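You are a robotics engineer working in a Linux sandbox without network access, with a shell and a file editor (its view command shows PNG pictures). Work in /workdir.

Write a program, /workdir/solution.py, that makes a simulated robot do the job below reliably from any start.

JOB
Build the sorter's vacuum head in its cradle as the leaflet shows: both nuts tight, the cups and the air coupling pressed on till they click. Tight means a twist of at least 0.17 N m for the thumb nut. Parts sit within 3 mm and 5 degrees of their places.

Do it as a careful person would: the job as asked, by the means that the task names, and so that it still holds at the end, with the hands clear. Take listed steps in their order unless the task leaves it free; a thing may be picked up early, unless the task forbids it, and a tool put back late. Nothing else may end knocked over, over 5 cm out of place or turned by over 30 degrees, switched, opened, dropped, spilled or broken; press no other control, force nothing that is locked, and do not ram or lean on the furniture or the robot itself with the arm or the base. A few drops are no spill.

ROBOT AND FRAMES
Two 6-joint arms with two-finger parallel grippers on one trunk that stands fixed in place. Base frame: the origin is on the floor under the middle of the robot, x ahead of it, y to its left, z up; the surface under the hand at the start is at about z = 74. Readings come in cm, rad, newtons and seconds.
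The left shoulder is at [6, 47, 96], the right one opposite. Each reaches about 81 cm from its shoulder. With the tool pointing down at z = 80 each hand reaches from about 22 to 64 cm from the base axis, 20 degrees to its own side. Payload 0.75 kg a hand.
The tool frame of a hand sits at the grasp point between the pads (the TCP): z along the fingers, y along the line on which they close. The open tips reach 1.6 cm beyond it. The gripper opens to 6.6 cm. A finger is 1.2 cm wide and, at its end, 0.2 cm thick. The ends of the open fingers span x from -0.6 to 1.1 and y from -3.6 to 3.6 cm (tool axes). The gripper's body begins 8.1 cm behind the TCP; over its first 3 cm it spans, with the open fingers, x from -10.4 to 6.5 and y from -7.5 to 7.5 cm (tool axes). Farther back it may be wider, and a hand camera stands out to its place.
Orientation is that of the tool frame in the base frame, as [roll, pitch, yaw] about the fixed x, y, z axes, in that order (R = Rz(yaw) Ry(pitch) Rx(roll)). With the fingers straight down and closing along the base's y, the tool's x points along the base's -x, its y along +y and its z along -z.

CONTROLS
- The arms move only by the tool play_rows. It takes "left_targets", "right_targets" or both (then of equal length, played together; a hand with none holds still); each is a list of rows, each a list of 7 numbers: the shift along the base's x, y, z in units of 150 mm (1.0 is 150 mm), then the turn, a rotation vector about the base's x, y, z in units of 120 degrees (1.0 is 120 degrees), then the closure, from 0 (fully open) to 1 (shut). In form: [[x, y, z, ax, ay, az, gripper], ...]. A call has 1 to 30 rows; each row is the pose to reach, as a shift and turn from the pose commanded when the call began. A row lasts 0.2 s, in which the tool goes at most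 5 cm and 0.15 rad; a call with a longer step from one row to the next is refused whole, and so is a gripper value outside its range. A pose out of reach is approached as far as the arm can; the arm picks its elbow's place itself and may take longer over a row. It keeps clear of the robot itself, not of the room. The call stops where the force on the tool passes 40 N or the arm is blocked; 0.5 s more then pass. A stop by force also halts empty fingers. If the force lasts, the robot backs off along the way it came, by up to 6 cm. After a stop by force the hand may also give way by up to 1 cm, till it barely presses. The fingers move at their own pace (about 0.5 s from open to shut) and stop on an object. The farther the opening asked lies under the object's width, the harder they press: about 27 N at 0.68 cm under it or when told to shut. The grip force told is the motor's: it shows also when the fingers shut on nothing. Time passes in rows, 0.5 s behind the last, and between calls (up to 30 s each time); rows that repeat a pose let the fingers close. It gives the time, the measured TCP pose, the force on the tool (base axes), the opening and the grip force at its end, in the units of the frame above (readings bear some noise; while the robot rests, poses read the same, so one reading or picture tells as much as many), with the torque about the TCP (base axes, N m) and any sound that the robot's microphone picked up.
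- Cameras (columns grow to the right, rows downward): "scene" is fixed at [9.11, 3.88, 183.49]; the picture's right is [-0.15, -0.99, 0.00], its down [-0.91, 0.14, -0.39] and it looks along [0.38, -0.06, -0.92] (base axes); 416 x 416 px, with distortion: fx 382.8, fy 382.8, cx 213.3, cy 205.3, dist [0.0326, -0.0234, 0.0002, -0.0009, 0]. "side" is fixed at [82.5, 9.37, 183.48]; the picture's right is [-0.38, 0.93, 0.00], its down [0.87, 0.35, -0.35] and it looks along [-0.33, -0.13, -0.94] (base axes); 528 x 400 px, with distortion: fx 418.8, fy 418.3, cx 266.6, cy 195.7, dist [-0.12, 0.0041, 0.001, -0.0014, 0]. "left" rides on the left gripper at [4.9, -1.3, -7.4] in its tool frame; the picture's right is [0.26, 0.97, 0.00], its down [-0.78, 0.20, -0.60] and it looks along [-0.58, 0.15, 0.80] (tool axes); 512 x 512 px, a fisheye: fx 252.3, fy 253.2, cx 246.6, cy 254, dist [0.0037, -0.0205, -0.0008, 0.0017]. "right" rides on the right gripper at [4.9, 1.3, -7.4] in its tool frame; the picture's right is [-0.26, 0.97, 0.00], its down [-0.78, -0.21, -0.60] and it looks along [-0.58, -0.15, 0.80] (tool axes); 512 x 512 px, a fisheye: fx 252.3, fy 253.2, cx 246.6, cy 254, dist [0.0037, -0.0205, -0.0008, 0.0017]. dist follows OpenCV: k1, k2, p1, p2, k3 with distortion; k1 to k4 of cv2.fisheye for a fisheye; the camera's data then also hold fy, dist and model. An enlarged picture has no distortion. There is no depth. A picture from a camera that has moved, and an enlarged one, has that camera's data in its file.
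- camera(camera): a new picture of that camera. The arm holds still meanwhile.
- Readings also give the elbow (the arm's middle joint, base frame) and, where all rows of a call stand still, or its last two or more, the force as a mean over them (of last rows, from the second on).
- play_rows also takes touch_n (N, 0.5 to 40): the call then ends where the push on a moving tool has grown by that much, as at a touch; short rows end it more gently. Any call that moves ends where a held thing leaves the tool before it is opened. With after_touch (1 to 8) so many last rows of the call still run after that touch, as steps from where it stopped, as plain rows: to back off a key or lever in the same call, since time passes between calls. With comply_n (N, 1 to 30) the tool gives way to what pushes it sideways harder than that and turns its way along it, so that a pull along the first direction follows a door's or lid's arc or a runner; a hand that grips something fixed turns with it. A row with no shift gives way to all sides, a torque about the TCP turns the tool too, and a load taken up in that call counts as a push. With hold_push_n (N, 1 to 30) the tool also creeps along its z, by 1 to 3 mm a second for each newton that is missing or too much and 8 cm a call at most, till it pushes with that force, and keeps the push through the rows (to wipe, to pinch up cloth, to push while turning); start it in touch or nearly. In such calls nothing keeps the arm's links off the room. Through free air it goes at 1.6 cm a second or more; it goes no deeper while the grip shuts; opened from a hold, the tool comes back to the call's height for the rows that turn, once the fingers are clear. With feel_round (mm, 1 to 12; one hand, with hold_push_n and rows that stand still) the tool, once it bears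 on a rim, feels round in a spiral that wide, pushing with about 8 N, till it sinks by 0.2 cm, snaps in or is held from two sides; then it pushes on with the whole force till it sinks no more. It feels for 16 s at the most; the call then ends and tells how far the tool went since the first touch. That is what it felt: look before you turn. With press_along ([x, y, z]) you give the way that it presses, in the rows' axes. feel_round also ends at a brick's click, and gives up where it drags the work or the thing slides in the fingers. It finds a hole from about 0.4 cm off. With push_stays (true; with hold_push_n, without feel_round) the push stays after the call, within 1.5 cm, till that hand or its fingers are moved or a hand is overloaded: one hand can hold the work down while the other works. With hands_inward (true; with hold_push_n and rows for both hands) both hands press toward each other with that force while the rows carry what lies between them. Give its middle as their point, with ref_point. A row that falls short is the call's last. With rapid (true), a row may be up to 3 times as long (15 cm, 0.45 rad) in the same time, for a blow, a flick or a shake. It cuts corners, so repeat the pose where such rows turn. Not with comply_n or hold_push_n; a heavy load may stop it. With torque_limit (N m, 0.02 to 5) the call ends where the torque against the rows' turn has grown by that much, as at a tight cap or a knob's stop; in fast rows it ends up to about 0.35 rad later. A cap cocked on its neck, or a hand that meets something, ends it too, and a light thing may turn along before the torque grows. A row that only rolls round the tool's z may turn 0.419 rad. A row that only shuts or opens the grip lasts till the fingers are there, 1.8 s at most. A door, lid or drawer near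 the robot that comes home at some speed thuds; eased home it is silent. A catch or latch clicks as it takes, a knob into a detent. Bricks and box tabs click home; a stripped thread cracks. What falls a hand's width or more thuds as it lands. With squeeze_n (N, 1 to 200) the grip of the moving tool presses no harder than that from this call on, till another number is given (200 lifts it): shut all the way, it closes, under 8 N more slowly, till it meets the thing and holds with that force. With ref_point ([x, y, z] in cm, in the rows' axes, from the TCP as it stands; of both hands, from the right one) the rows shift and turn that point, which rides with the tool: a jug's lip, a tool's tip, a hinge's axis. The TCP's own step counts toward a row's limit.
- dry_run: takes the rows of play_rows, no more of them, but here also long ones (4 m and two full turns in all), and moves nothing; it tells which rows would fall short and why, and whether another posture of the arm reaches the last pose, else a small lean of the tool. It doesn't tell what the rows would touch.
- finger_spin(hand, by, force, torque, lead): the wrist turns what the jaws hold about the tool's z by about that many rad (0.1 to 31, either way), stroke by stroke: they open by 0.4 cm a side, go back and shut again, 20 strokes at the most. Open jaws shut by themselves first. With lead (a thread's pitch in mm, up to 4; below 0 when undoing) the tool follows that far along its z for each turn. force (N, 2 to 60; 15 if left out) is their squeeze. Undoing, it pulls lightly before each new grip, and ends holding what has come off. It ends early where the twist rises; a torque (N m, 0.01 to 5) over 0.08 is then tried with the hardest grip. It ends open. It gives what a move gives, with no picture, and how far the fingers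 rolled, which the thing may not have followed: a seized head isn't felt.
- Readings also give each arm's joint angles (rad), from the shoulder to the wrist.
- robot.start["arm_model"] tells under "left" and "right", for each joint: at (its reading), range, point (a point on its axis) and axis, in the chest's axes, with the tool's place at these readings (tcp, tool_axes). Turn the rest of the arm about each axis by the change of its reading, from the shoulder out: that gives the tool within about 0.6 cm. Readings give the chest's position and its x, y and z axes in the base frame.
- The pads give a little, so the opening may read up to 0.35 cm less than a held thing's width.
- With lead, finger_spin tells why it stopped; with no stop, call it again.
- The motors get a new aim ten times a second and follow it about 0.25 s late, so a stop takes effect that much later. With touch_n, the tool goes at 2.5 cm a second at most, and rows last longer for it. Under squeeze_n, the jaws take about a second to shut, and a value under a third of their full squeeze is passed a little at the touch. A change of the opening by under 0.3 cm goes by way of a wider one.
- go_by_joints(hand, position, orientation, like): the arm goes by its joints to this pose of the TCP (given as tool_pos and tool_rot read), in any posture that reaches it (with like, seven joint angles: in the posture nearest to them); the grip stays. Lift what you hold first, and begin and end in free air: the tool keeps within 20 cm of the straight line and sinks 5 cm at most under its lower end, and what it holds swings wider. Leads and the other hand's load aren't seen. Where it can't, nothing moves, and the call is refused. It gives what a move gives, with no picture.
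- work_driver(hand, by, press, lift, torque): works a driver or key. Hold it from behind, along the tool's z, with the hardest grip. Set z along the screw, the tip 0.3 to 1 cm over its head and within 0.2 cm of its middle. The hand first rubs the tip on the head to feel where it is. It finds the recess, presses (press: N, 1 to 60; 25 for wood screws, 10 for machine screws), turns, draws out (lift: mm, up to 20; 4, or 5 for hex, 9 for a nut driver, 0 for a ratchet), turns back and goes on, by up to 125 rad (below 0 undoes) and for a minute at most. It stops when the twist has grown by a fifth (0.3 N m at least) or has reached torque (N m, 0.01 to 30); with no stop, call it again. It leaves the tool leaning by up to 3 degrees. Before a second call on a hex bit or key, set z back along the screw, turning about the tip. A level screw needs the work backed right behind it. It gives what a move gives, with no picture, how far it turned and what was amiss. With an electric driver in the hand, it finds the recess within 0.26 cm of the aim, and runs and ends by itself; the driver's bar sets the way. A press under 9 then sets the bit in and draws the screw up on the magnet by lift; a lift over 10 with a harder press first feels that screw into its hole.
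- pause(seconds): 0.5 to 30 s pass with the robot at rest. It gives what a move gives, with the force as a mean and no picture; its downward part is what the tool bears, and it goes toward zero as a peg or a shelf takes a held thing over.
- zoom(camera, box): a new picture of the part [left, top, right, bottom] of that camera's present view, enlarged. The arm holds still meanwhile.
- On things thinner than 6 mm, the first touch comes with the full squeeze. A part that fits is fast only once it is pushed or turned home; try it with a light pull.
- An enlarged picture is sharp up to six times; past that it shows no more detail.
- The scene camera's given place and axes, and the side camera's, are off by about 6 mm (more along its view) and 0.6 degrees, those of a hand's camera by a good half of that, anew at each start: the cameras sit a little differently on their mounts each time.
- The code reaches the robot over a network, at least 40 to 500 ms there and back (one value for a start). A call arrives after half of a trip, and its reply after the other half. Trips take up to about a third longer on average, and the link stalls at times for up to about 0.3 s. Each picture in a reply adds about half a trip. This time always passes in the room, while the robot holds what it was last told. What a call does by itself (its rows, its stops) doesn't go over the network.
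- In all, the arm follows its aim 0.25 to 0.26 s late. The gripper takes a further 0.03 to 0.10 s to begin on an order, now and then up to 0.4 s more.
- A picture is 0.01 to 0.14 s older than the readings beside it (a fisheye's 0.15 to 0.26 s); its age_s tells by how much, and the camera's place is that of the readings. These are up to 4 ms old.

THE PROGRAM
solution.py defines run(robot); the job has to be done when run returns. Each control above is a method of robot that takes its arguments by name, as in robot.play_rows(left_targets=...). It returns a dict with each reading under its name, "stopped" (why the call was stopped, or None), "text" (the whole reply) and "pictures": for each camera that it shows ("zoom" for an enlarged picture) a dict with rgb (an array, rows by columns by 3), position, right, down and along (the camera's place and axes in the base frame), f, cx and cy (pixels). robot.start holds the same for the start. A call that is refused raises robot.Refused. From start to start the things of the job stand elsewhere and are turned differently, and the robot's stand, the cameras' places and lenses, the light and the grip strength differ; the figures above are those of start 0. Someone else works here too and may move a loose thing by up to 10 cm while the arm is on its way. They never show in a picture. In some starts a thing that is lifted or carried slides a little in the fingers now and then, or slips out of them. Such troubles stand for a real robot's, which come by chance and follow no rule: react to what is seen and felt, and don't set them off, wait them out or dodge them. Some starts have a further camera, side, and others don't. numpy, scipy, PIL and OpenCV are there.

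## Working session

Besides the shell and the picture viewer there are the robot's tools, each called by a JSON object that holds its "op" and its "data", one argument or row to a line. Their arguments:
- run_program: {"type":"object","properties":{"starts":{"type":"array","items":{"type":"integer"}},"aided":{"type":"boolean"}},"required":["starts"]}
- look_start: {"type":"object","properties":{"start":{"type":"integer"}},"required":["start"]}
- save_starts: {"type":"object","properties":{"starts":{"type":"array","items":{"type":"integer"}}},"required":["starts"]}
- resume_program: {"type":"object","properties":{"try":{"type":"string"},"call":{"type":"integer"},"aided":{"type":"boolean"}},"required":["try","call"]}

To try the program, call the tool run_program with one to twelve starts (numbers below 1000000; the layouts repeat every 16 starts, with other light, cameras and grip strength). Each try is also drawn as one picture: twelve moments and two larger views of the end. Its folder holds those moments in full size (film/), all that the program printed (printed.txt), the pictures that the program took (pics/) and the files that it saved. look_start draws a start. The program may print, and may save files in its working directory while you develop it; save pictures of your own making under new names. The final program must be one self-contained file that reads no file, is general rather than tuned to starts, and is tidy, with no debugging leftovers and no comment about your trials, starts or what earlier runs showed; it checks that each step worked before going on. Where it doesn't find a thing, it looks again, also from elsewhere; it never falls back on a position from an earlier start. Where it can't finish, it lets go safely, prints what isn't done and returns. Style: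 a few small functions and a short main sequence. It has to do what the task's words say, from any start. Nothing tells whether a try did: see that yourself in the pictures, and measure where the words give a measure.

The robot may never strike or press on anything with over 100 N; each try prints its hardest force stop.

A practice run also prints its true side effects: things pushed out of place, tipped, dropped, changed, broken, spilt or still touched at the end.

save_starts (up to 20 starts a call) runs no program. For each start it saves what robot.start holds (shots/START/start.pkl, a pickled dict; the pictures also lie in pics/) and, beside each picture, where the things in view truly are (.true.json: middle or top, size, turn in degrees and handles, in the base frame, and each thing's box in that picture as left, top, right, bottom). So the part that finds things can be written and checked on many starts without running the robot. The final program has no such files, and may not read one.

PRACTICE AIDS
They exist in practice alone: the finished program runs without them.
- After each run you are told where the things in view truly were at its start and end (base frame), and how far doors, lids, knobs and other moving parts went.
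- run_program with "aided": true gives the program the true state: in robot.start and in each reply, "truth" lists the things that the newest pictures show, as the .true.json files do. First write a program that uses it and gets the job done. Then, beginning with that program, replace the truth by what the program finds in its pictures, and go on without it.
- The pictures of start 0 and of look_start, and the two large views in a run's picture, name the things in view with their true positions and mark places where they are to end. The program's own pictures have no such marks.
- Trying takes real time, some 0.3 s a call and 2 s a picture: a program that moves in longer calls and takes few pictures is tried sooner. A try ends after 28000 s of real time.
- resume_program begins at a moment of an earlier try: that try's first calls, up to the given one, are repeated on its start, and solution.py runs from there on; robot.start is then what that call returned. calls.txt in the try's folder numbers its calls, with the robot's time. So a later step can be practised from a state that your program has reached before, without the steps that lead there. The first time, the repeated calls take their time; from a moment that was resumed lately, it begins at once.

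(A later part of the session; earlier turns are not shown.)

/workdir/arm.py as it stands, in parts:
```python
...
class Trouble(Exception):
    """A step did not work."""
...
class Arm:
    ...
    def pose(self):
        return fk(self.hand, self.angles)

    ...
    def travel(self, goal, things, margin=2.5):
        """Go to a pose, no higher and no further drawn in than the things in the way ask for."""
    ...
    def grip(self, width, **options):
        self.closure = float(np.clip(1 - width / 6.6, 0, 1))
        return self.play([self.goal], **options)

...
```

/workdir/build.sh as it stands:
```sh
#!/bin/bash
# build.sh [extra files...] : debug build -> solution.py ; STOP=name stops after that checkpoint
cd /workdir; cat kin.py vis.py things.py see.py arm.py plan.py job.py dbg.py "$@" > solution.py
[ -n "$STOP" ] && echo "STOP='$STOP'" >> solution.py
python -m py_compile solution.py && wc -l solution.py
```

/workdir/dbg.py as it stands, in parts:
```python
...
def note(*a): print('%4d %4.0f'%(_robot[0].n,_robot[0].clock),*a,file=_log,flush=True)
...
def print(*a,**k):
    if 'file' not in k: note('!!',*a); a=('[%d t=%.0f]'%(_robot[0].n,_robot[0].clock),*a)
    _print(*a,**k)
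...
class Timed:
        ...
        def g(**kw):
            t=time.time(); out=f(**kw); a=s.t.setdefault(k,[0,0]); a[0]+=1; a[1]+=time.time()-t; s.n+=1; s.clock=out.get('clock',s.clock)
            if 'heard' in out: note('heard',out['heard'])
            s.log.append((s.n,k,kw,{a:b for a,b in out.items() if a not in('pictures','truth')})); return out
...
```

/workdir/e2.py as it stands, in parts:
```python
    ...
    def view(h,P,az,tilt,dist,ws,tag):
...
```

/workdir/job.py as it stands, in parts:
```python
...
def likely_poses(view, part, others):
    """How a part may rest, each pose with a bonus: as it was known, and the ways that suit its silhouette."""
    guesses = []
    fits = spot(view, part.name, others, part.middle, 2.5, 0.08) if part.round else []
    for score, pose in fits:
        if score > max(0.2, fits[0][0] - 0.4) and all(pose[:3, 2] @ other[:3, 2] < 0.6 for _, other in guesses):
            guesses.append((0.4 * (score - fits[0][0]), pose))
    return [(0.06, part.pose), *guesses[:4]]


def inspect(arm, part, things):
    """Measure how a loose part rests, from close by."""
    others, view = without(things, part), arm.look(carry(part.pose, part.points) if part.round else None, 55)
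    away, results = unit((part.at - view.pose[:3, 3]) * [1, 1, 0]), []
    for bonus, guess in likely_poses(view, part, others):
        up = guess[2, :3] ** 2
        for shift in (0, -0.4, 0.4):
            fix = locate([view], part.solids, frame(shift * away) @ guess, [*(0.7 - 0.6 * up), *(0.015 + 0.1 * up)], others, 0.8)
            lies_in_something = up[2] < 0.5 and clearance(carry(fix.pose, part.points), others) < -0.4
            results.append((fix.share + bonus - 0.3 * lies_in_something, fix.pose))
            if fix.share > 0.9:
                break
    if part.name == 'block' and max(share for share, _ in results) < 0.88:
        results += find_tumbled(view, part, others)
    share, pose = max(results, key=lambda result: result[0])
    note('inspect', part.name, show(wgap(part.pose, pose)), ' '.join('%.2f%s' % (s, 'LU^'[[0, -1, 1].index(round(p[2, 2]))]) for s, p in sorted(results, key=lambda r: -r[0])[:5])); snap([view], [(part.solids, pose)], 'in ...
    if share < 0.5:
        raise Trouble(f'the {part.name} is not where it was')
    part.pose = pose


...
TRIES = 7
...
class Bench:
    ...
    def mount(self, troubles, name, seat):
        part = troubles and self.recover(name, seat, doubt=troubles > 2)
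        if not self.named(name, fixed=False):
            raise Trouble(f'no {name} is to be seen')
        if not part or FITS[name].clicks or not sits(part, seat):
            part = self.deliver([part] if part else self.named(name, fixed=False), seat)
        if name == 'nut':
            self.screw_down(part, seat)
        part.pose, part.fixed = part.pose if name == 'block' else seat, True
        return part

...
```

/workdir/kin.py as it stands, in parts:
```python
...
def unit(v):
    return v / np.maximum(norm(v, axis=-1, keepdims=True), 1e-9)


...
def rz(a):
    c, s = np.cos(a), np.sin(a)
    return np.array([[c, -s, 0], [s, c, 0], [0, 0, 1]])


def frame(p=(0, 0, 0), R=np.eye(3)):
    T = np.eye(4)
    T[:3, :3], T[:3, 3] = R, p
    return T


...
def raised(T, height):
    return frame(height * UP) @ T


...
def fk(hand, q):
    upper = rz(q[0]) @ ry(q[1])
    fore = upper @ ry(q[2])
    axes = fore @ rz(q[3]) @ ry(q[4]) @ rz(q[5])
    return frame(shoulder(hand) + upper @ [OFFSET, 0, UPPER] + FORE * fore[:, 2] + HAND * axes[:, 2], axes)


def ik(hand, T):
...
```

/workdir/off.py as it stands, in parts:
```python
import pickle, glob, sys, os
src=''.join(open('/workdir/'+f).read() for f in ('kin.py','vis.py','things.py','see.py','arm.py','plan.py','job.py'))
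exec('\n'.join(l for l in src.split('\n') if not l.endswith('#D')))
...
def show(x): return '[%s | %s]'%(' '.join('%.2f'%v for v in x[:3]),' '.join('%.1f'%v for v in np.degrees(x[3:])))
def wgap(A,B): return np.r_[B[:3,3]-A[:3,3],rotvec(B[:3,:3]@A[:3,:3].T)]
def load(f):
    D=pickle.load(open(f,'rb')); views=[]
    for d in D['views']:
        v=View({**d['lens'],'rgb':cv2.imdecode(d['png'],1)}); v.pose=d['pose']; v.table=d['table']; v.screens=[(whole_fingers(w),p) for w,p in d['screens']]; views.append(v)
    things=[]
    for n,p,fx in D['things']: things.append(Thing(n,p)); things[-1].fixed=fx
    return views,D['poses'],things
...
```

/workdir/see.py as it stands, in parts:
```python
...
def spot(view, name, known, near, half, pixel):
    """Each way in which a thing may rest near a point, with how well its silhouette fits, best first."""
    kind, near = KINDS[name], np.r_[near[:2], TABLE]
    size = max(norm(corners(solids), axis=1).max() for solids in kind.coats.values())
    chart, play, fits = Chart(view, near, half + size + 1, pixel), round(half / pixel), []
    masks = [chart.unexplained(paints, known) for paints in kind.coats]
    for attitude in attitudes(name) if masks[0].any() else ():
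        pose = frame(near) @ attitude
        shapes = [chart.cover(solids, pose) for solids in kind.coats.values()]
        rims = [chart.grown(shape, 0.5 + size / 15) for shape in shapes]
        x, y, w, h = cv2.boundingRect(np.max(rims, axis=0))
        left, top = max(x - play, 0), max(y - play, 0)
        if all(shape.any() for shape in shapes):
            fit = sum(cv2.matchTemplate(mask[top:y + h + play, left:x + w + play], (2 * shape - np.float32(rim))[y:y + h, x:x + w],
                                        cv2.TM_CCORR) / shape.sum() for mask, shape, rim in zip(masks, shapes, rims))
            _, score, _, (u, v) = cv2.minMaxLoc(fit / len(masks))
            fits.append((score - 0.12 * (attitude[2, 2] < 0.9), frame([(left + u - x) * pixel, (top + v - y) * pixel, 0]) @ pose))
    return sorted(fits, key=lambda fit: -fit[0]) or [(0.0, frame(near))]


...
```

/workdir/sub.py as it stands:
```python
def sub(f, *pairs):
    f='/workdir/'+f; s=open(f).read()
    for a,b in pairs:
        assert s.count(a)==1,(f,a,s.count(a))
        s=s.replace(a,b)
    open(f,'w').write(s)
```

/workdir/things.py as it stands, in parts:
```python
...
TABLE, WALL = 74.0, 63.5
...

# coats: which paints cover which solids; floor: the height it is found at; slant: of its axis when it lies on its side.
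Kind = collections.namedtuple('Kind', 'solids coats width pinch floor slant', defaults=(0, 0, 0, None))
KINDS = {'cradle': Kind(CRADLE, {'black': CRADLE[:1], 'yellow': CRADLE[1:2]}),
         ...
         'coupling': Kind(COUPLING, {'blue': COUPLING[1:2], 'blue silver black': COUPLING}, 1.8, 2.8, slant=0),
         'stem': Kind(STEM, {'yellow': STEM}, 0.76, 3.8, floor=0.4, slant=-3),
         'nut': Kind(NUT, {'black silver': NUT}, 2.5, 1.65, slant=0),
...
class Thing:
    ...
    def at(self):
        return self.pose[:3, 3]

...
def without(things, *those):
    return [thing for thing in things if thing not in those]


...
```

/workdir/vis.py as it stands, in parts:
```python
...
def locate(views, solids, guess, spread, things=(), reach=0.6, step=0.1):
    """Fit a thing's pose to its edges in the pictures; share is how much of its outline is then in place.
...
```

View /tmp/m.png

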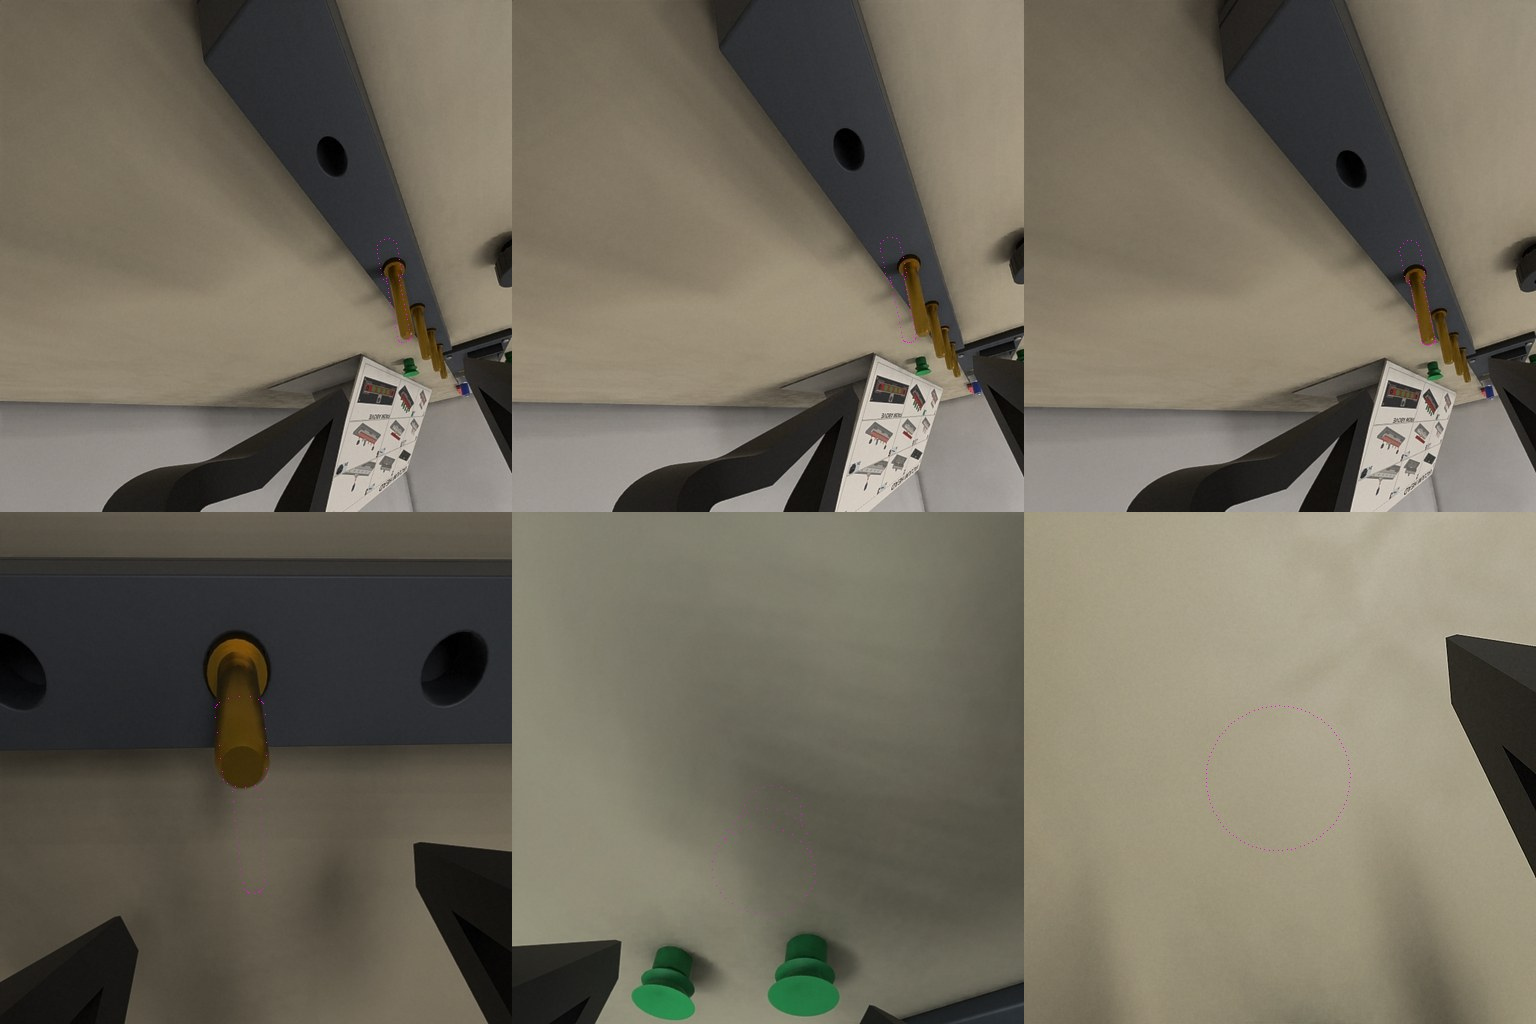

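```bash
cd /workdir && cat k16.py; cat > k23.py <<'E'
import pickle,glob,numpy as np
for f in sorted(glob.glob('runs/*/calls.pkl')):
    try: L=pickle.load(open(f,'rb'))
    except Exception: continue
    w={'left':6.6,'right':6.6}; since={}; lifts=0
    for i,(n,k,kw,out) in enumerate(L):
        if k!='play_rows': continue
        h='left' if 'left_targets' in kw else 'right'; R=np.array(kw[h+'_targets']); now=out[h+'_width']
        shut=R[-1][6]==1
        if shut and len(R)==1 and now>0.3 and 'squeeze_n' not in kw and w[h]-now>0.5: since[h]=(n,out['clock'],now); lifts+=1
        if ('held thing left' in (out['stopped'] or '')) or (shut and len(R)>1 and now<0.2 and w[h]>0.5):
            print(f.split('/')[1],n,h,'w',w[h],'->',now,'lift#',lifts,'calls since grip',n-since.get(h,(0,))[0],'t %.1f'%(out['clock']-since.get(h,(0,0))[1]),np.round(out[h+'_tool_pos']),len(R),(out['stopped'] or '')[:40],{x for x in kw if 'targets' not in x})
        w[h]=now
E
python k23.py
```

```text
import pickle,glob,re,numpy as np
for d in sorted(glob.glob('runs/03[046]_start*'),key=lambda d:int(d.split('start')[1])):
    L=pickle.load(open(d+'/calls.pkl','rb')); g=[o['left_grip_force'] for n,k,kw,o in L if o.get('left_grip_force',0)>5][:3]
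    cur=None; out=[]; mx=[]
    for l in open(d+'/log.txt'):
        w=l.split()
        if len(w)<4: continue
        if w[2]=='route': cur=w[3]; first=True
        if w[2]=='line_up':
            v=[float(x) for x in re.search(r'\[(.*?)\]',l).group(1).replace('|','').split()]
            if cur=='block': out.append('%.2f,%.2f,%.0f°'%(v[0],v[2],v[4]))
            elif first and (abs(v[2])>0.4 or abs(v[4])>4 or abs(v[0])>0.55): mx.append('%s %.2f,%.2f,%.0f°'%(cur,v[0],v[2],v[4]))
            first=False
    print(d[5:],g,'SLIP' if 'left the tool' in open(d+'/log.txt').read() else '',out,mx)
017_start0 360 left w 1.36 -> 0.0 lift# 0 calls since grip 360 t 629.0 [58. 14. 81.] 5  set()
017_start0 376 left w 1.08 -> 0.0 lift# 0 calls since grip 376 t 651.8 [57. 14. 81.] 5 stopped in row 5 (left hand): the held t set()
017_start0 384 left w 1.33 -> 0.0 lift# 0 calls since grip 384 t 660.9 [56. 13. 81.] 5 stopped in row 5 (left hand): the held t set()
030_start1 54 left w 3.56 -> 0.0 lift# 1 calls since grip 1 t 2.8 [39. 13. 83.] 5 stopped in row 5 (left hand): the held t set()
030_start2 471 right w 2.44 -> 0.0 lift# 10 calls since grip 106 t 215.6 [ 56. -11.  81.] 15 stopped in row 15 (right hand): the held {'torque_limit'}
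030_start5 561 right w 2.53 -> 0.0 lift# 9 calls since grip 80 t 135.9 [ 58. -12.  82.] 15  {'torque_limit'}
034_start13 56 left w 3.57 -> 0.0 lift# 1 calls since grip 1 t 2.1 [40. 17. 83.] 4 stopped in row 4 (left hand): the held t set()
034_start13 526 right w 2.38 -> 1.12 lift# 11 calls since grip 90 t 172.9 [ 56. -11.  81.] 15 stopped in row 15 (right hand): the held {'torque_limit'}
036_start21 58 left w 3.58 -> 0.0 lift# 1 calls since grip 3 t 12.3 [37. 17. 90.] 25 stopped in row 16 (left hand): the held  set()
038_start3 95 left w 3.6 -> 0.0 lift# 2 calls since grip 2 t 3.1 [57.  5. 83.] 5  set()
039_start3 55 left w 3.6 -> 0.0 lift# 1 calls since grip 2 t 5.0 [51. 11. 82.] 12 stopped in row 12 (left hand): the held  set()
040_start1 55 left w 3.6 -> 0.0 lift# 1 calls since grip 2 t 5.8 [55.  8. 84.] 14  set()
041_start32 473 right w 2.46 -> 0.0 lift# 10 calls since grip 90 t 190.7 [ 56. -11.  81.] 15 stopped in row 15 (right hand): the held {'torque_limit'}
041_start33 355 right w 0.96 -> 0.0 lift# 9 calls since grip 2 t 2.7 [ 42. -21.  83.] 8 stopped in row 2 (right hand): the held  set()
```

```bash
cd /workdir && cat runs/0[234]*/printed.txt | sed 's/^\[[^]]*\] //' | cut -c1-70 | sort | uniq -c | sort -rn | head -40; grep -l "not where" runs/0[34]*/printed.txt | xargs grep "not where" | cut -c1-110
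```

```text
     40 The vacuum head is built.
     19 no way to take the block to its place; trying again
     14 the left arm did not get there: stopped in row 3 (left hand): the forc
     14 dropped on purpose; trying again
     12 no way to take the cup to its place; trying again
      9 the stem is not where it was
      8 Traceback (most recent call last):
      7 no way to take the stem to its place
      6 
      5 the stem is not where it was; trying again
      5 the block is not where it was; trying again
      5   File "<frozen runpy>", line 88, in _run_code
      5   File "<frozen runpy>", line 203, in _run_module_as_main
      5     ~~~~~^^^^^^^
      5     build(bench)
      4 the left arm did not get there: stopped in row 5 (left hand): the forc
      4 the left arm did not get there: stopped in row 4 (left hand): the forc
      4 the left arm did not get there: stopped in row 2 (left hand): the forc
      4 the left arm did not get there: out of reach; trying again
      4 the fingers missed the nut
      4 the cup is not where it was; trying again
      4 the cup is not where it was
      4 The vacuum head is not finished: no way to take the block to its place
      3 The vacuum head is not finished: a stem could not be brought to its pl
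      3 Refused: it found no way there; nothing moved
      3 During handling of the above exception, another exception occurred:
      3 <run_path>.Trouble: the nut has shifted in the fingers
      3   File "solution.py", line 950, in put_down
      3   File "solution.py", line 937, in bring
      3   File "solution.py", line 700, in travel
      3   File "solution.py", line 670, in swing
      3   File "solution.py", line 659, in follow
      3   File "solution.py", line 654, in play
      3   File "solution.py", line 640, in relax
      3   File "solution.py", line 1354, in g
      3   File "solution.py", line 1311, in run
      3   File "solution.py", line 1300, in build
      3   File "solution.py", line 1250, in fit
runs/030_start2/printed.txt:[519 t=936] the cup is not where it was
runs/030_start2/printed.txt:[572 t=1024] the cup is not where it was
runs/030_start2/printed.txt:[600 t=1063] the cup is not where it was
runs/030_start3/printed.txt:[73 t=126] the coupling is not where it was
runs/030_start3/printed.txt:[711 t=1208] the cup is not where it was
runs/030_start5/printed.txt:[196 t=342] the stem is not where it was
runs/030_start5/printed.txt:[225 t=383] the stem is not where it was
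runs/034_start12/printed.txt:[496 t=944] the cup is not where it was; trying again
runs/036_start21/printed.txt:[89 t=190] the block is not where it was; trying again
runs/036_start21/printed.txt:[116 t=244] the block is not where it was; trying again
runs/036_start21/printed.txt:[162 t=357] the block is not where it was; trying again
runs/036_start21/printed.txt:[209 t=478] the block is not where it was; trying again
runs/036_start21/printed.txt:[256 t=595] the block is not where it was; trying again
runs/036_start21/printed.txt:[303 t=712] The vacuum head is not finished: the block is not where it was.
runs/036_start24/printed.txt:[678 t=1346] the cup is not where it was; trying again
runs/039_start10/printed.txt:[206 t=331] The vacuum head is not finished: the block is not where it was.
runs/041_start34/printed.txt:[519 t=977] the cup is not where it was; trying again
runs/041_start35/printed.txt:[98 t=168] the stem is not where it was; trying again
runs/041_start35/printed.txt:[127 t=209] the stem is not where it was; trying again
runs/041_start36/printed.txt:[541 t=962] the cup is not where it was; trying again
runs/041_start39/printed.txt:[185 t=364] the stem is not where it was; trying again
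runs/041_start39/printed.txt:[216 t=418] the stem is not where it was; trying again
runs/041_start39/printed.txt:[247 t=472] the stem is not where it was; trying again
```

```bash
cd /workdir && export OMP_NUM_THREADS=1 && python - <<'E'
from sub import sub
sub('things.py',
('''# coats: which paints cover which solids; floor: the height it is found at; slant: of its axis when it lies on its side.
Kind = collections.namedtuple('Kind', 'solids coats width pinch floor slant', defaults=(0, 0, 0, None))''',
'''# coats: which paints cover which solids; floor: the height it is found at; slant: of its axis when it lies on its side;
# doubt: how much better its silhouette has to fit for it to be taken as fallen over.
Kind = collections.namedtuple('Kind', 'solids coats width pinch floor slant doubt', defaults=(0, 0, 0, None, 0.12))'''),
('floor=0.4, slant=-3)','floor=0.4, slant=-3, doubt=0.28)'))
sub('see.py',('score - 0.12 * (attitude','score - kind.doubt * (attitude'))
sub('job.py',
('''    """How a part may rest, each pose with a bonus: as it was known, and the ways that suit its silhouette."""
    guesses = []
    fits = spot(view, part.name, others, part.middle, 2.5, 0.08) if part.round else []
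''','''    """How a part may rest, each pose with a bonus: as it was known, and the ways that suit its silhouette."""
    if not part.round:
        return [(0.06, part.pose), (0, raised(part.pose, TABLE - part.at[2]))]
    guesses, fits = [], spot(view, part.name, others, part.middle, 2.5, 0.08)
'''),
('''    away, results = unit((part.at - view.pose[:3, 3]) * [1, 1, 0]), []
''','''    away, results = rz(np.arctan2(*(part.at - view.pose[:3, 3])[1::-1])), []
'''),
('''        for shift in (0, -0.4, 0.4):
            fix = locate([view], part.solids, frame(shift * away) @ guess, ''','''        for x, y in ((0, 0), (-0.4, 0), (0.4, 0), (0, -0.5), (0, 0.5), (0, -1), (0, 1)):
            fix = locate([view], part.solids, frame(away @ [x, y, 0]) @ guess, '''),
('doubt=troubles > 2','doubt=troubles > 1'))
E
cat > k24.py <<'E'
exec(open('/workdir/off.py').read())
import time,re
class A:
    def __init__(s,v): s.v=v
    def look(s,*a): return s.v
k=int(sys.argv[2]); n=0
for f in sorted(glob.glob('runs/%s*/log.txt'%sys.argv[1]))[k::2]:
    cur=None
    for l in open(f):
        w=l.split()
        if len(w)<4: continue
        if w[2]=='route': cur=np.array([float(x) for x in re.search(r'\[(.*?)\]',l).group(1).split()])
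        if w[2]=='inspect':
            views,poses,things=load(f[:-7]+'o%04d_inspect.pkl'%int(w[0]))
            part=min((t for t in things if t.name==w[3]),key=lambda t:norm(t.at-cur)); t0=time.time()
            old=max(float(x) for x in re.findall(r'(-?\d\.\d\d)[LU^]',l))
            try: inspect(A(views[0]),part,things); g=wgap(poses[0],part.pose); d=norm(g[:3]); a=np.degrees(np.arccos(np.clip(poses[0][:3,2]@part.pose[:3,2],-1,1))); ok=True
            except Trouble: ok=False; d=a=0; g=np.zeros(6)
            n+=1
            if d>0.12 or a>2 or ok!=(old>=0.5): print(f[5:-8],w[0],w[3],'old %.2f'%old,'ok' if ok else 'TROUBLE',show(g),'%.1fs'%(time.time()-t0),flush=True)
print(n,'cases')
E
(timeout 560 python k24.py 041 0 > /tmp/a0.txt 2>&1 & timeout 560 python k24.py 041 1 > /tmp/a1.txt 2>&1; wait); cat /tmp/a0.txt /tmp/a1.txt
```

```text
041_start30 119 stem old 0.94 ok [-0.18 0.04 0.05 | 0.2 1.0 0.0] 0.7s
041_start34 96 stem old 1.04 ok [-0.07 0.10 0.03 | 0.4 0.2 0.0] 0.2s
041_start36 96 stem old 1.04 ok [-0.17 0.21 0.07 | 0.7 0.6 0.0] 0.2s
91 cases
041_start29 111 stem old 1.01 ok [-0.13 0.15 0.05 | 0.7 0.5 0.0] 0.3s
041_start31 158 stem old 1.03 ok [-0.16 -0.04 0.02 | -0.3 1.3 0.0] 0.4s
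041_start33 144 stem old 1.05 ok [-0.13 -0.02 0.02 | -0.2 1.0 0.0] 0.2s
041_start35 98 stem old 0.37 ok [-0.27 -0.30 0.02 | -0.4 -0.3 0.0] 0.3s
041_start35 127 stem old 0.27 ok [-0.87 -0.10 -0.01 | 0.1 0.3 -0.0] 0.3s
041_start37 114 stem old 1.05 ok [-0.10 0.10 0.03 | 0.4 0.4 0.0] 0.2s
041_start37 137 stem old 0.99 ok [-0.19 0.03 0.07 | 0.1 1.0 -0.0] 0.2s
041_start39 116 stem old 1.00 ok [-0.11 0.13 0.05 | 0.5 0.4 0.0] 0.4s
94 cases
```

```bash
cd /workdir && cat > drop2.py <<'E'

# debug: let small parts fall on purpose
_bring=bring; _dropped=set(); _rng=[None]; WHICH=('coupling','stem','keeper','nut','cup')
def bring(arm,pose,things):
    if _rng[0] is None: _rng[0]=np.random.default_rng(int(abs(_robot[0].start['pictures']['scene']['position'][0])*1000)+SEED)
    name=arm.cargo.name
    if name in WHICH and name not in _dropped:
        _dropped.add(name); t=_rng[0].uniform(0,1)
        a,b=ik(arm.hand,arm.goal),ik(arm.hand,pose@inv(arm.held)); mid=fk(arm.hand,a+t*(b-a))
        arm.travel(raised(mid,2*np.sin(np.pi*t)),without(things,arm.cargo)); note('DROP',name,'%.2f'%t,(arm.pose@arm.held)[:3,3])
        arm.grip(arm.width+1); arm.grip(0); raise Trouble('dropped %s on purpose'%name)
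    _bring(arm,pose,things)
SEED=0; TRIES=5
E
./build.sh drop2.py
```

```text
1613 solution.py
```

{"op": "run_program", "data": {
  "starts": [0,1,2,3,4,5,6,7,8,9]
}}

```text
start 0: the program ran to its end; ended at 835 s after 483 calls; force stops 0; side effects: none; picture: runs/042_start0/film.png
truly, at the start (base frame, cm): manifold block middle [41.1, 28.8, 76.4], turned -159.0 degrees; brass stem middle [63.0, -23.0, 77.3], turned -90.0 degrees; brass stem middle [63.0, -27.5, 77.3], turned -90.0 degrees; brass stem middle [63.0, -32.0, 77.3], turned -90.0 degrees; brass stem middle [63.0, -36.5, 77.3], turned -90.0 degrees; keeper plate middle [63.0, 33.0, 75.8], turned -90.0 degrees; suction cup middle [48.9, -31.8, 75.3], turned -180.0 degrees; suction cup middle [42.6, -8.8, 75.3], turned -57.0 degrees; suction cup middle [68.4, -46.1, 75.3], turned 12.0 degrees; suction cup middle [57.4, -23.7, 75.3], turned 107.0 degrees; thumb nut middle [72.1, -34.2, 75.1], turned 6.0 degrees; thumb nut middle [50.8, 10.0, 75.1], turned 170.0 degrees; air coupling middle [43.0, -30.0, 76.1], turned 42.0 degrees
truly, at the end (base frame, cm): manifold block middle [59.1, 0.0, 77.6], turned -90.0 degrees; brass stem middle [68.9, -9.3, 74.5], turned -39.0 degrees; brass stem middle [57.1, 6.9, 78.9], turned 12.0 degrees; brass stem middle [57.1, 2.4, 78.9], turned 11.0 degrees; brass stem middle [57.0, -2.2, 78.9], turned -60.0 degrees; keeper plate middle [63.0, 33.0, 75.8], turned -90.0 degrees; suction cup middle [48.9, -31.8, 75.3], turned -180.0 degrees; suction cup middle [42.6, -8.8, 75.3], turned -57.0 degrees; suction cup middle [68.4, -46.1, 75.3], turned 12.0 degrees; suction cup middle [57.4, -23.7, 75.3], turned 107.0 degrees; thumb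 nut middle [72.1, -34.2, 75.1], turned 6.0 degrees; thumb nut middle [50.8, 10.0, 75.1], turned 170.0 degrees; air coupling middle [61.5, 0.0, 78.8], turned -119.0 degrees
[99 t=168] dropped coupling on purpose; trying again
[132 t=218] the coupling is not where it was; trying again
[213 t=373] dropped stem on purpose; trying again
[322 t=568] no way to take the stem to its place; trying again
[351 t=611] no way to take the stem to its place; trying again
[395 t=685] no way to take the stem to its place; trying again
[439 t=760] no way to take the stem to its place; trying again
[483 t=835] The vacuum head is not finished: no way to take the stem to its place.

start 1: the program ran to its end; ended at 965 s after 480 calls; force stops 0; side effects: none; picture: runs/042_start1/film.png
truly, at the start (base frame, cm): manifold block middle [38.5, 10.1, 76.4], turned -155.0 degrees; brass stem middle [63.0, -23.0, 77.3], turned -90.0 degrees; brass stem middle [63.0, -27.5, 77.3], turned -90.0 degrees; brass stem middle [63.0, -32.0, 77.3], turned -90.0 degrees; brass stem middle [63.0, -36.5, 77.3], turned -90.0 degrees; keeper plate middle [63.0, 33.0, 75.8], turned -90.0 degrees; suction cup middle [67.9, -15.8, 75.3], turned -117.0 degrees; suction cup middle [48.8, -10.1, 75.3], turned -94.0 degrees; suction cup middle [60.0, -47.9, 75.3], turned -33.0 degrees; suction cup middle [72.5, -28.1, 75.3], turned -12.0 degrees; thumb nut middle [41.8, -21.5, 75.1], turned -39.0 degrees; thumb nut middle [42.4, -10.4, 75.1], turned -20.0 degrees; air coupling middle [31.7, -29.0, 76.1], turned 118.0 degrees
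truly, at the end (base frame, cm): manifold block middle [59.0, 0.1, 77.6], turned -90.0 degrees; brass stem middle [57.0, -2.2, 78.9], turned -81.0 degrees; brass stem middle [57.0, 2.3, 78.9], turned -131.0 degrees; brass stem middle [57.0, 6.9, 78.9], turned -126.0 degrees; brass stem middle [42.6, -31.2, 74.5], turned -90.0 degrees; keeper plate middle [63.0, 33.0, 75.8], turned -90.0 degrees; suction cup middle [65.7, -16.3, 75.1], turned -148.0 degrees; suction cup middle [48.8, -10.1, 75.3], turned -94.0 degrees; suction cup middle [60.0, -47.9, 75.3], turned -33.0 degrees; suction cup middle [72.5, -28.1, 75.3], turned -12.0 degrees; thumb nut middle [41.8, -21.4, 75.1], turned -39.0 degrees; thumb nut middle [42.4, -10.4, 75.1], turned -20.0 degrees; air coupling middle [61.4, 0.1, 78.8], turned -15.0 degrees
[81 t=168] dropped coupling on purpose; trying again
[147 t=303] dropped stem on purpose; trying again
[283 t=578] the right arm did not get there: out of reach; trying again
[336 t=683] the right arm did not get there: out of reach; trying again
[392 t=792] no stem is to be seen; trying again
[436 t=878] no stem is to be seen; trying again
[480 t=964] The vacuum head is not finished: no stem is to be seen.

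start 2: the program ran to its end; ended at 437 s after 267 calls; force stops 0; side effects: none; picture: runs/042_start2/film.png
truly, at the start (base frame, cm): manifold block middle [47.0, 9.8, 76.4], turned -110.0 degrees; brass stem middle [63.0, -23.0, 77.3], turned -90.0 degrees; brass stem middle [63.0, -27.5, 77.3], turned -90.0 degrees; brass stem middle [63.0, -32.0, 77.3], turned -90.0 degrees; brass stem middle [63.0, -36.5, 77.3], turned -90.0 degrees; keeper plate middle [63.0, 33.0, 75.8], turned -90.0 degrees; suction cup middle [38.0, -9.0, 75.3], turned -85.0 degrees; suction cup middle [44.8, -44.4, 75.3], turned -17.0 degrees; suction cup middle [38.9, -26.4, 75.3], turned 99.0 degrees; suction cup middle [42.4, -18.0, 75.3], turned 173.0 degrees; thumb nut middle [55.3, -45.4, 75.1], turned 47.0 degrees; thumb nut middle [56.3, -19.9, 75.1], turned -180.0 degrees; air coupling middle [56.2, -25.2, 76.1], turned 108.0 degrees
truly, at the end (base frame, cm): manifold block middle [58.9, 0.1, 77.6], turned -90.0 degrees; brass stem middle [63.0, -23.0, 77.3], turned -90.0 degrees; brass stem middle [63.0, -27.5, 77.3], turned -90.0 degrees; brass stem middle [63.0, -32.0, 77.3], turned -90.0 degrees; brass stem middle [63.0, -36.5, 77.3], turned -90.0 degrees; keeper plate middle [63.0, 33.0, 75.8], turned -90.0 degrees; suction cup middle [38.0, -9.0, 75.3], turned -85.0 degrees; suction cup middle [44.8, -44.4, 75.3], turned -17.0 degrees; suction cup middle [38.9, -26.4, 75.3], turned 99.0 degrees; suction cup middle [42.4, -18.0, 75.3], turned 173.0 degrees; thumb nut middle [55.3, -45.4, 75.1], turned 47.0 degrees; thumb nut middle [56.3, -19.9, 75.1], turned -180.0 degrees; air coupling middle [60.8, -5.4, 76.1], turned 177.0 degrees
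[93 t=164] dropped coupling on purpose; trying again
[141 t=233] no coupling is to be seen; trying again
[183 t=302] no coupling is to be seen; trying again
[225 t=369] no coupling is to be seen; trying again
[267 t=437] The vacuum head is not finished: no coupling is to be seen.

start 3: the program ran to its end; ended at 726 s after 465 calls; force stops 0; side effects: none; picture: runs/042_start3/film.png
truly, at the start (base frame, cm): manifold block middle [42.4, 31.0, 76.4], turned -66.0 degrees; brass stem middle [63.0, -23.0, 77.3], turned -90.0 degrees; brass stem middle [63.0, -27.5, 77.3], turned -90.0 degrees; brass stem middle [63.0, -32.0, 77.3], turned -90.0 degrees; brass stem middle [63.0, -36.5, 77.3], turned -90.0 degrees; keeper plate middle [63.0, 33.0, 75.8], turned -90.0 degrees; suction cup middle [42.4, -5.2, 75.3], turned 123.0 degrees; suction cup middle [69.0, -16.0, 75.3], turned -117.0 degrees; suction cup middle [51.1, -1.8, 75.3], turned -162.0 degrees; suction cup middle [55.3, -42.3, 75.3], turned 101.0 degrees; thumb nut middle [55.6, -31.5, 75.1], turned -156.0 degrees; thumb nut middle [44.5, -42.0, 75.1], turned -74.0 degrees; air coupling middle [63.6, -49.9, 76.1], turned 63.0 degrees
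truly, at the end (base frame, cm): manifold block middle [59.1, 0.1, 77.6], turned -90.0 degrees; brass stem middle [56.2, -18.7, 75.1], turned 179.0 degrees; brass stem middle [57.1, -2.2, 78.9], turned -63.0 degrees; brass stem middle [57.1, 2.4, 78.9], turned -139.0 degrees; brass stem middle [57.1, 7.0, 78.9], turned -130.0 degrees; keeper plate middle [63.0, 33.0, 75.8], turned -90.0 degrees; suction cup middle [42.4, -5.2, 75.3], turned 123.0 degrees; suction cup middle [69.0, -16.0, 75.3], turned -117.0 degrees; suction cup middle [51.1, -1.8, 75.3], turned -162.0 degrees; suction cup middle [55.3, -42.3, 75.3], turned 101.0 degrees; thumb nut middle [55.6, -31.5, 75.1], turned -156.0 degrees; thumb nut middle [44.5, -42.0, 75.1], turned -74.0 degrees; air coupling middle [61.5, 0.1, 78.8], turned 82.0 degrees
[82 t=131] dropped coupling on purpose; trying again
[170 t=279] dropped stem on purpose; trying again
[288 t=467] no stem is to be seen; trying again
[328 t=527] the right arm did not get there: stopped in row 1 (right hand): the held thing left the tool; the commanded pose is now the measured one; trying again
[377 t=595] no stem is to be seen; trying again
[421 t=660] no stem is to be seen; trying again
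[465 t=726] The vacuum head is not finished: no stem is to be seen.

start 4: the program ran to its end; ended at 803 s after 468 calls; force stops 0; side effects: none; picture: runs/042_start4/film.png
truly, at the start (base frame, cm): manifold block middle [44.0, 20.1, 76.4], turned -160.0 degrees; brass stem middle [63.0, -23.0, 77.3], turned -90.0 degrees; brass stem middle [63.0, -27.5, 77.3], turned -90.0 degrees; brass stem middle [63.0, -32.0, 77.3], turned -90.0 degrees; brass stem middle [63.0, -36.5, 77.3], turned -90.0 degrees; keeper plate middle [63.0, 33.0, 75.8], turned -90.0 degrees; suction cup middle [46.5, -1.4, 75.3], turned -42.0 degrees; suction cup middle [51.8, -7.1, 75.3], turned 40.0 degrees; suction cup middle [44.5, -40.3, 75.3], turned 83.0 degrees; suction cup middle [42.0, -12.6, 75.3], turned -170.0 degrees; thumb nut middle [51.8, -35.8, 75.1], turned 129.0 degrees; thumb nut middle [37.7, -28.7, 75.1], turned -159.0 degrees; air coupling middle [56.0, -30.8, 76.1], turned 78.0 degrees
truly, at the end (base frame, cm): manifold block middle [59.1, 0.1, 77.6], turned -90.0 degrees; brass stem middle [71.5, 6.2, 74.5], turned 9.0 degrees; brass stem middle [57.1, 7.0, 78.9], turned 14.0 degrees; brass stem middle [57.1, 2.4, 78.9], turned 11.0 degrees; brass stem middle [57.1, -2.2, 78.9], turned -59.0 degrees; keeper plate middle [63.0, 33.0, 75.8], turned -90.0 degrees; suction cup middle [46.5, -1.4, 75.3], turned -42.0 degrees; suction cup middle [51.8, -7.1, 75.3], turned 40.0 degrees; suction cup middle [44.5, -40.3, 75.3], turned 83.0 degrees; suction cup middle [42.0, -12.6, 75.3], turned -170.0 degrees; thumb nut middle [45.0, -49.3, 75.1], turned 111.0 degrees; thumb nut middle [37.7, -28.7, 75.1], turned -159.0 degrees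; air coupling middle [61.5, 0.1, 78.8], turned -60.0 degrees
[81 t=144] dropped coupling on purpose; trying again
[181 t=325] dropped stem on purpose; trying again
[289 t=504] no way to take the stem to its place; trying again
[336 t=586] no stem is to be seen; trying again
[380 t=659] no stem is to be seen; trying again
[424 t=731] no stem is to be seen; trying again
[468 t=803] The vacuum head is not finished: no stem is to be seen.

start 5: the program ran to its end; ended at 1466 s after 863 calls; force stops 0; side effects: none; picture: runs/042_start5/film.png
truly, at the start (base frame, cm): manifold block middle [41.5, 30.0, 76.4], turned 61.0 degrees; brass stem middle [63.0, -23.0, 77.3], turned -90.0 degrees; brass stem middle [63.0, -27.5, 77.3], turned -90.0 degrees; brass stem middle [63.0, -32.0, 77.3], turned -90.0 degrees; brass stem middle [63.0, -36.5, 77.3], turned -90.0 degrees; keeper plate middle [63.0, 33.0, 75.8], turned -90.0 degrees; suction cup middle [48.1, -19.4, 75.3], turned -18.0 degrees; suction cup middle [41.7, -45.2, 75.3], turned -107.0 degrees; suction cup middle [40.8, -10.7, 75.3], turned 96.0 degrees; suction cup middle [49.7, -33.8, 75.3], turned -75.0 degrees; thumb nut middle [46.1, -40.0, 75.1], turned -41.0 degrees; thumb nut middle [46.1, -13.1, 75.1], turned 159.0 degrees; air coupling middle [55.4, -43.4, 76.1], turned 148.0 degrees
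truly, at the end (base frame, cm): manifold block middle [59.0, 0.0, 77.6], turned -90.0 degrees; brass stem middle [56.9, -6.9, 78.9], turned -16.0 degrees; brass stem middle [57.0, 6.9, 78.9], turned -1.0 degrees; brass stem middle [57.0, 2.3, 78.9], turned -39.0 degrees; brass stem middle [57.0, -2.3, 78.9], turned -56.0 degrees; keeper plate middle [57.0, 0.0, 78.0], turned -90.0 degrees; suction cup middle [48.1, -19.4, 75.3], turned -18.0 degrees; suction cup middle [41.3, -45.1, 75.3], turned -96.0 degrees; suction cup middle [40.8, -10.7, 75.3], turned 96.0 degrees; suction cup middle [49.7, -33.8, 75.3], turned -75.0 degrees; thumb nut middle [38.8, 0.0, 75.1], turned 8.0 degrees; thumb nut middle [57.0, 11.9, 79.4], turned 77.0 degrees; air coupling middle [61.4, 0.0, 78.8], turned -159.0 degrees
[98 t=157] dropped coupling on purpose; trying again
[183 t=298] dropped stem on purpose; trying again
[363 t=598] dropped keeper on purpose; trying again
[435 t=708] dropped nut on purpose; trying again
[494 t=786] the nut is not to be seen at its place; trying again
[619 t=1014] the nut does not go in; trying again
[735 t=1227] the nut does not go in; trying again
[851 t=1441] The vacuum head is not finished: the nut does not go in.

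start 6: the program ran to its end; ended at 1079 s after 603 calls; force stops 0; side effects: none; picture: runs/042_start6/film.png
truly, at the start (base frame, cm): manifold block middle [42.3, 18.1, 76.4], turned 73.0 degrees; brass stem middle [63.0, -23.0, 77.3], turned -90.0 degrees; brass stem middle [63.0, -27.5, 77.3], turned -90.0 degrees; brass stem middle [63.0, -32.0, 77.3], turned -90.0 degrees; brass stem middle [63.0, -36.5, 77.3], turned -90.0 degrees; keeper plate middle [63.0, 33.0, 75.8], turned -90.0 degrees; suction cup middle [50.1, -23.0, 75.3], turned -25.0 degrees; suction cup middle [50.4, -10.0, 75.3], turned -132.0 degrees; suction cup middle [72.6, -27.3, 75.3], turned -110.0 degrees; suction cup middle [33.2, -24.7, 75.3], turned -83.0 degrees; thumb nut middle [69.8, -18.5, 75.1], turned -6.0 degrees; thumb nut middle [54.6, -42.3, 75.1], turned 77.0 degrees; air coupling middle [64.5, -47.0, 74.9], turned -176.0 degrees
truly, at the end (base frame, cm): manifold block middle [59.0, 0.1, 77.6], turned -90.0 degrees; brass stem middle [57.0, -2.2, 78.9], turned -81.0 degrees; brass stem middle [57.0, 2.4, 78.9], turned -95.0 degrees; brass stem middle [57.0, 7.0, 78.9], turned -122.0 degrees; brass stem middle [42.7, -30.7, 74.5], turned -71.0 degrees; keeper plate middle [63.0, 33.0, 75.8], turned -90.0 degrees; suction cup middle [50.1, -23.0, 75.3], turned -25.0 degrees; suction cup middle [50.4, -10.0, 75.3], turned -132.0 degrees; suction cup middle [72.6, -27.3, 75.3], turned -110.0 degrees; suction cup middle [33.2, -24.7, 75.3], turned -83.0 degrees; thumb nut middle [69.8, -18.5, 75.1], turned -6.0 degrees; thumb nut middle [54.6, -42.3, 75.1], turned 77.0 degrees; air coupling middle [61.4, 0.1, 78.8], turned 26.0 degrees
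[101 t=191] dropped coupling on purpose; trying again
[182 t=329] dropped stem on purpose; trying again
[322 t=579] the right arm did not get there: out of reach; trying again
[376 t=668] the right arm did not get there: out of reach; trying again
[448 t=795] the right arm did not get there: out of reach; trying again
[520 t=922] the right arm did not get there: out of reach; trying again
[591 t=1051] The vacuum head is not finished: the right arm did not get there: out of reach.

start 7: the program ran to its end; ended at 819 s after 462 calls; force stops 0; side effects: none; picture: runs/042_start7/film.png
truly, at the start (base frame, cm): manifold block middle [43.3, 42.9, 76.4], turned -40.0 degrees; brass stem middle [63.0, -23.0, 77.3], turned -90.0 degrees; brass stem middle [63.0, -27.5, 77.3], turned -90.0 degrees; brass stem middle [63.0, -32.0, 77.3], turned -90.0 degrees; brass stem middle [63.0, -36.5, 77.3], turned -90.0 degrees; keeper plate middle [63.0, 33.0, 75.8], turned -90.0 degrees; suction cup middle [54.6, -35.4, 75.3], turned 134.0 degrees; suction cup middle [68.2, -16.5, 75.3], turned -124.0 degrees; suction cup middle [39.1, -40.0, 75.3], turned 170.0 degrees; suction cup middle [52.0, -1.0, 75.3], turned 102.0 degrees; thumb nut middle [50.6, -6.4, 75.1], turned 89.0 degrees; thumb nut middle [49.9, -27.8, 75.1], turned 2.0 degrees; air coupling middle [48.1, -23.1, 76.1], turned 44.0 degrees
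truly, at the end (base frame, cm): manifold block middle [59.1, 0.1, 77.6], turned -90.0 degrees; brass stem middle [57.1, 7.0, 78.9], turned -62.0 degrees; brass stem middle [57.1, 2.4, 78.9], turned 1.0 degrees; brass stem middle [57.1, -2.3, 78.9], turned -50.0 degrees; brass stem middle [57.1, -6.8, 78.9], turned -60.0 degrees; keeper plate middle [67.4, 30.0, 75.5], turned -95.0 degrees; suction cup middle [54.6, -35.4, 75.3], turned 134.0 degrees; suction cup middle [68.2, -16.5, 75.3], turned -124.0 degrees; suction cup middle [39.1, -40.0, 75.3], turned 170.0 degrees; suction cup middle [52.0, -1.0, 75.3], turned 102.0 degrees; thumb nut middle [50.6, -6.4, 75.1], turned 89.0 degrees; thumb nut middle [49.9, -27.8, 75.1], turned 2.0 degrees; air coupling middle [61.5, 0.1, 78.8], turned -166.0 degrees
[98 t=180] dropped coupling on purpose; trying again
[163 t=305] dropped stem on purpose; trying again
[307 t=561] the left arm did not get there: stopped in row 9 (left hand): the held thing left the tool; the commanded pose is now the measured one; trying again
[336 t=596] no way to take the keeper to its place; trying again
[378 t=671] no way to take the keeper to its place; trying again
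[420 t=746] no way to take the keeper to its place; trying again
[462 t=819] The vacuum head is not finished: no way to take the keeper to its place.

start 8: the program ran to its end; ended at 791 s after 410 calls; force stops 0; side effects: none; picture: runs/042_start8/film.png
truly, at the start (base frame, cm): manifold block middle [41.1, 41.1, 76.4], turned -115.0 degrees; brass stem middle [63.0, -23.0, 77.3], turned -90.0 degrees; brass stem middle [63.0, -27.5, 77.3], turned -90.0 degrees; brass stem middle [63.0, -32.0, 77.3], turned -90.0 degrees; brass stem middle [63.0, -36.5, 77.3], turned -90.0 degrees; keeper plate middle [63.0, 33.0, 75.8], turned -90.0 degrees; suction cup middle [70.3, -14.9, 75.3], turned 39.0 degrees; suction cup middle [48.8, -9.3, 75.3], turned 112.0 degrees; suction cup middle [40.3, -10.3, 75.3], turned -46.0 degrees; suction cup middle [43.7, -46.8, 75.3], turned -179.0 degrees; thumb nut middle [46.1, -39.0, 75.1], turned -25.0 degrees; thumb nut middle [67.8, -36.8, 75.1], turned 169.0 degrees; air coupling middle [45.7, -32.9, 76.1], turned -176.0 degrees
truly, at the end (base frame, cm): manifold block middle [59.0, 0.1, 77.6], turned -90.0 degrees; brass stem middle [57.0, 2.4, 78.9], turned -40.0 degrees; brass stem middle [57.0, -2.2, 78.9], turned -70.0 degrees; brass stem middle [57.0, 7.0, 78.9], turned -127.0 degrees; brass stem middle [73.3, -2.9, 74.5], turned -132.0 degrees; keeper plate middle [63.0, 33.0, 75.8], turned -90.0 degrees; suction cup middle [70.3, -14.9, 75.3], turned 39.0 degrees; suction cup middle [48.8, -9.3, 75.3], turned 112.0 degrees; suction cup middle [40.3, -10.3, 75.3], turned -46.0 degrees; suction cup middle [43.7, -46.8, 75.3], turned -179.0 degrees; thumb nut middle [46.1, -39.0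, 75.1], turned -25.0 degrees; thumb nut middle [67.8, -36.8, 75.1], turned 169.0 degrees; air coupling middle [61.4, 0.1, 78.8], turned -124.0 degrees
[81 t=164] dropped coupling on purpose; trying again
[149 t=297] dropped stem on purpose; trying again
[249 t=481] no way to take the stem to its place; trying again
[278 t=526] no way to take the stem to its place; trying again
[322 t=618] no way to take the stem to its place; trying again
[366 t=704] no way to take the stem to its place; trying again
[410 t=791] The vacuum head is not finished: no way to take the stem to its place.

start 9: the program ran to its end; ended at 1669 s after 894 calls; force stops 0; side effects: none; picture: runs/042_start9/film.png
truly, at the start (base frame, cm): manifold block middle [44.5, 35.7, 76.4], turned 111.0 degrees; brass stem middle [63.0, -23.0, 77.3], turned -90.0 degrees; brass stem middle [63.0, -27.5, 77.3], turned -90.0 degrees; brass stem middle [63.0, -32.0, 77.3], turned -90.0 degrees; brass stem middle [63.0, -36.5, 77.3], turned -90.0 degrees; keeper plate middle [63.0, 33.0, 75.8], turned -90.0 degrees; suction cup middle [35.5, -6.2, 75.3], turned 61.0 degrees; suction cup middle [46.8, -3.7, 75.3], turned 88.0 degrees; suction cup middle [53.2, -35.3, 75.3], turned -106.0 degrees; suction cup middle [41.6, -41.1, 75.3], turned 59.0 degrees; thumb nut middle [53.4, -29.1, 75.1], turned -128.0 degrees; thumb nut middle [68.7, -30.8, 75.1], turned -141.0 degrees; air coupling middle [75.2, -27.3, 76.1], turned 165.0 degrees
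truly, at the end (base frame, cm): manifold block middle [59.1, 0.1, 77.6], turned -90.0 degrees; brass stem middle [57.1, -2.2, 78.9], turned -79.0 degrees; brass stem middle [57.1, 2.4, 78.9], turned -123.0 degrees; brass stem middle [57.1, 6.9, 78.9], turned -123.0 degrees; brass stem middle [57.1, -6.8, 78.9], turned -57.0 degrees; keeper plate middle [57.1, 0.1, 78.0], turned -90.0 degrees; suction cup middle [57.1, -6.8, 81.9], turned -125.0 degrees; suction cup middle [57.1, 6.9, 81.9], turned 99.0 degrees; suction cup middle [57.1, 2.4, 81.9], turned 174.0 degrees; suction cup middle [57.1, -2.2, 81.9], turned -41.0 degrees; thumb nut middle [57.1, 11.9, 79.4], turned -148.0 degrees; thumb nut middle [57.1, -11.7, 79.4], turned -161.0 degrees; air coupling middle [61.5, 0.1, 78.8], turned 163.0 degrees
[99 t=180] dropped coupling on purpose; trying again
[164 t=297] dropped stem on purpose; trying again
[271 t=493] the fingers missed the stem; trying again
[360 t=662] dropped keeper on purpose; trying again
[427 t=781] dropped nut on purpose; trying again
[764 t=1408] dropped cup on purpose; trying again
[891 t=1654] The vacuum head is built.
```

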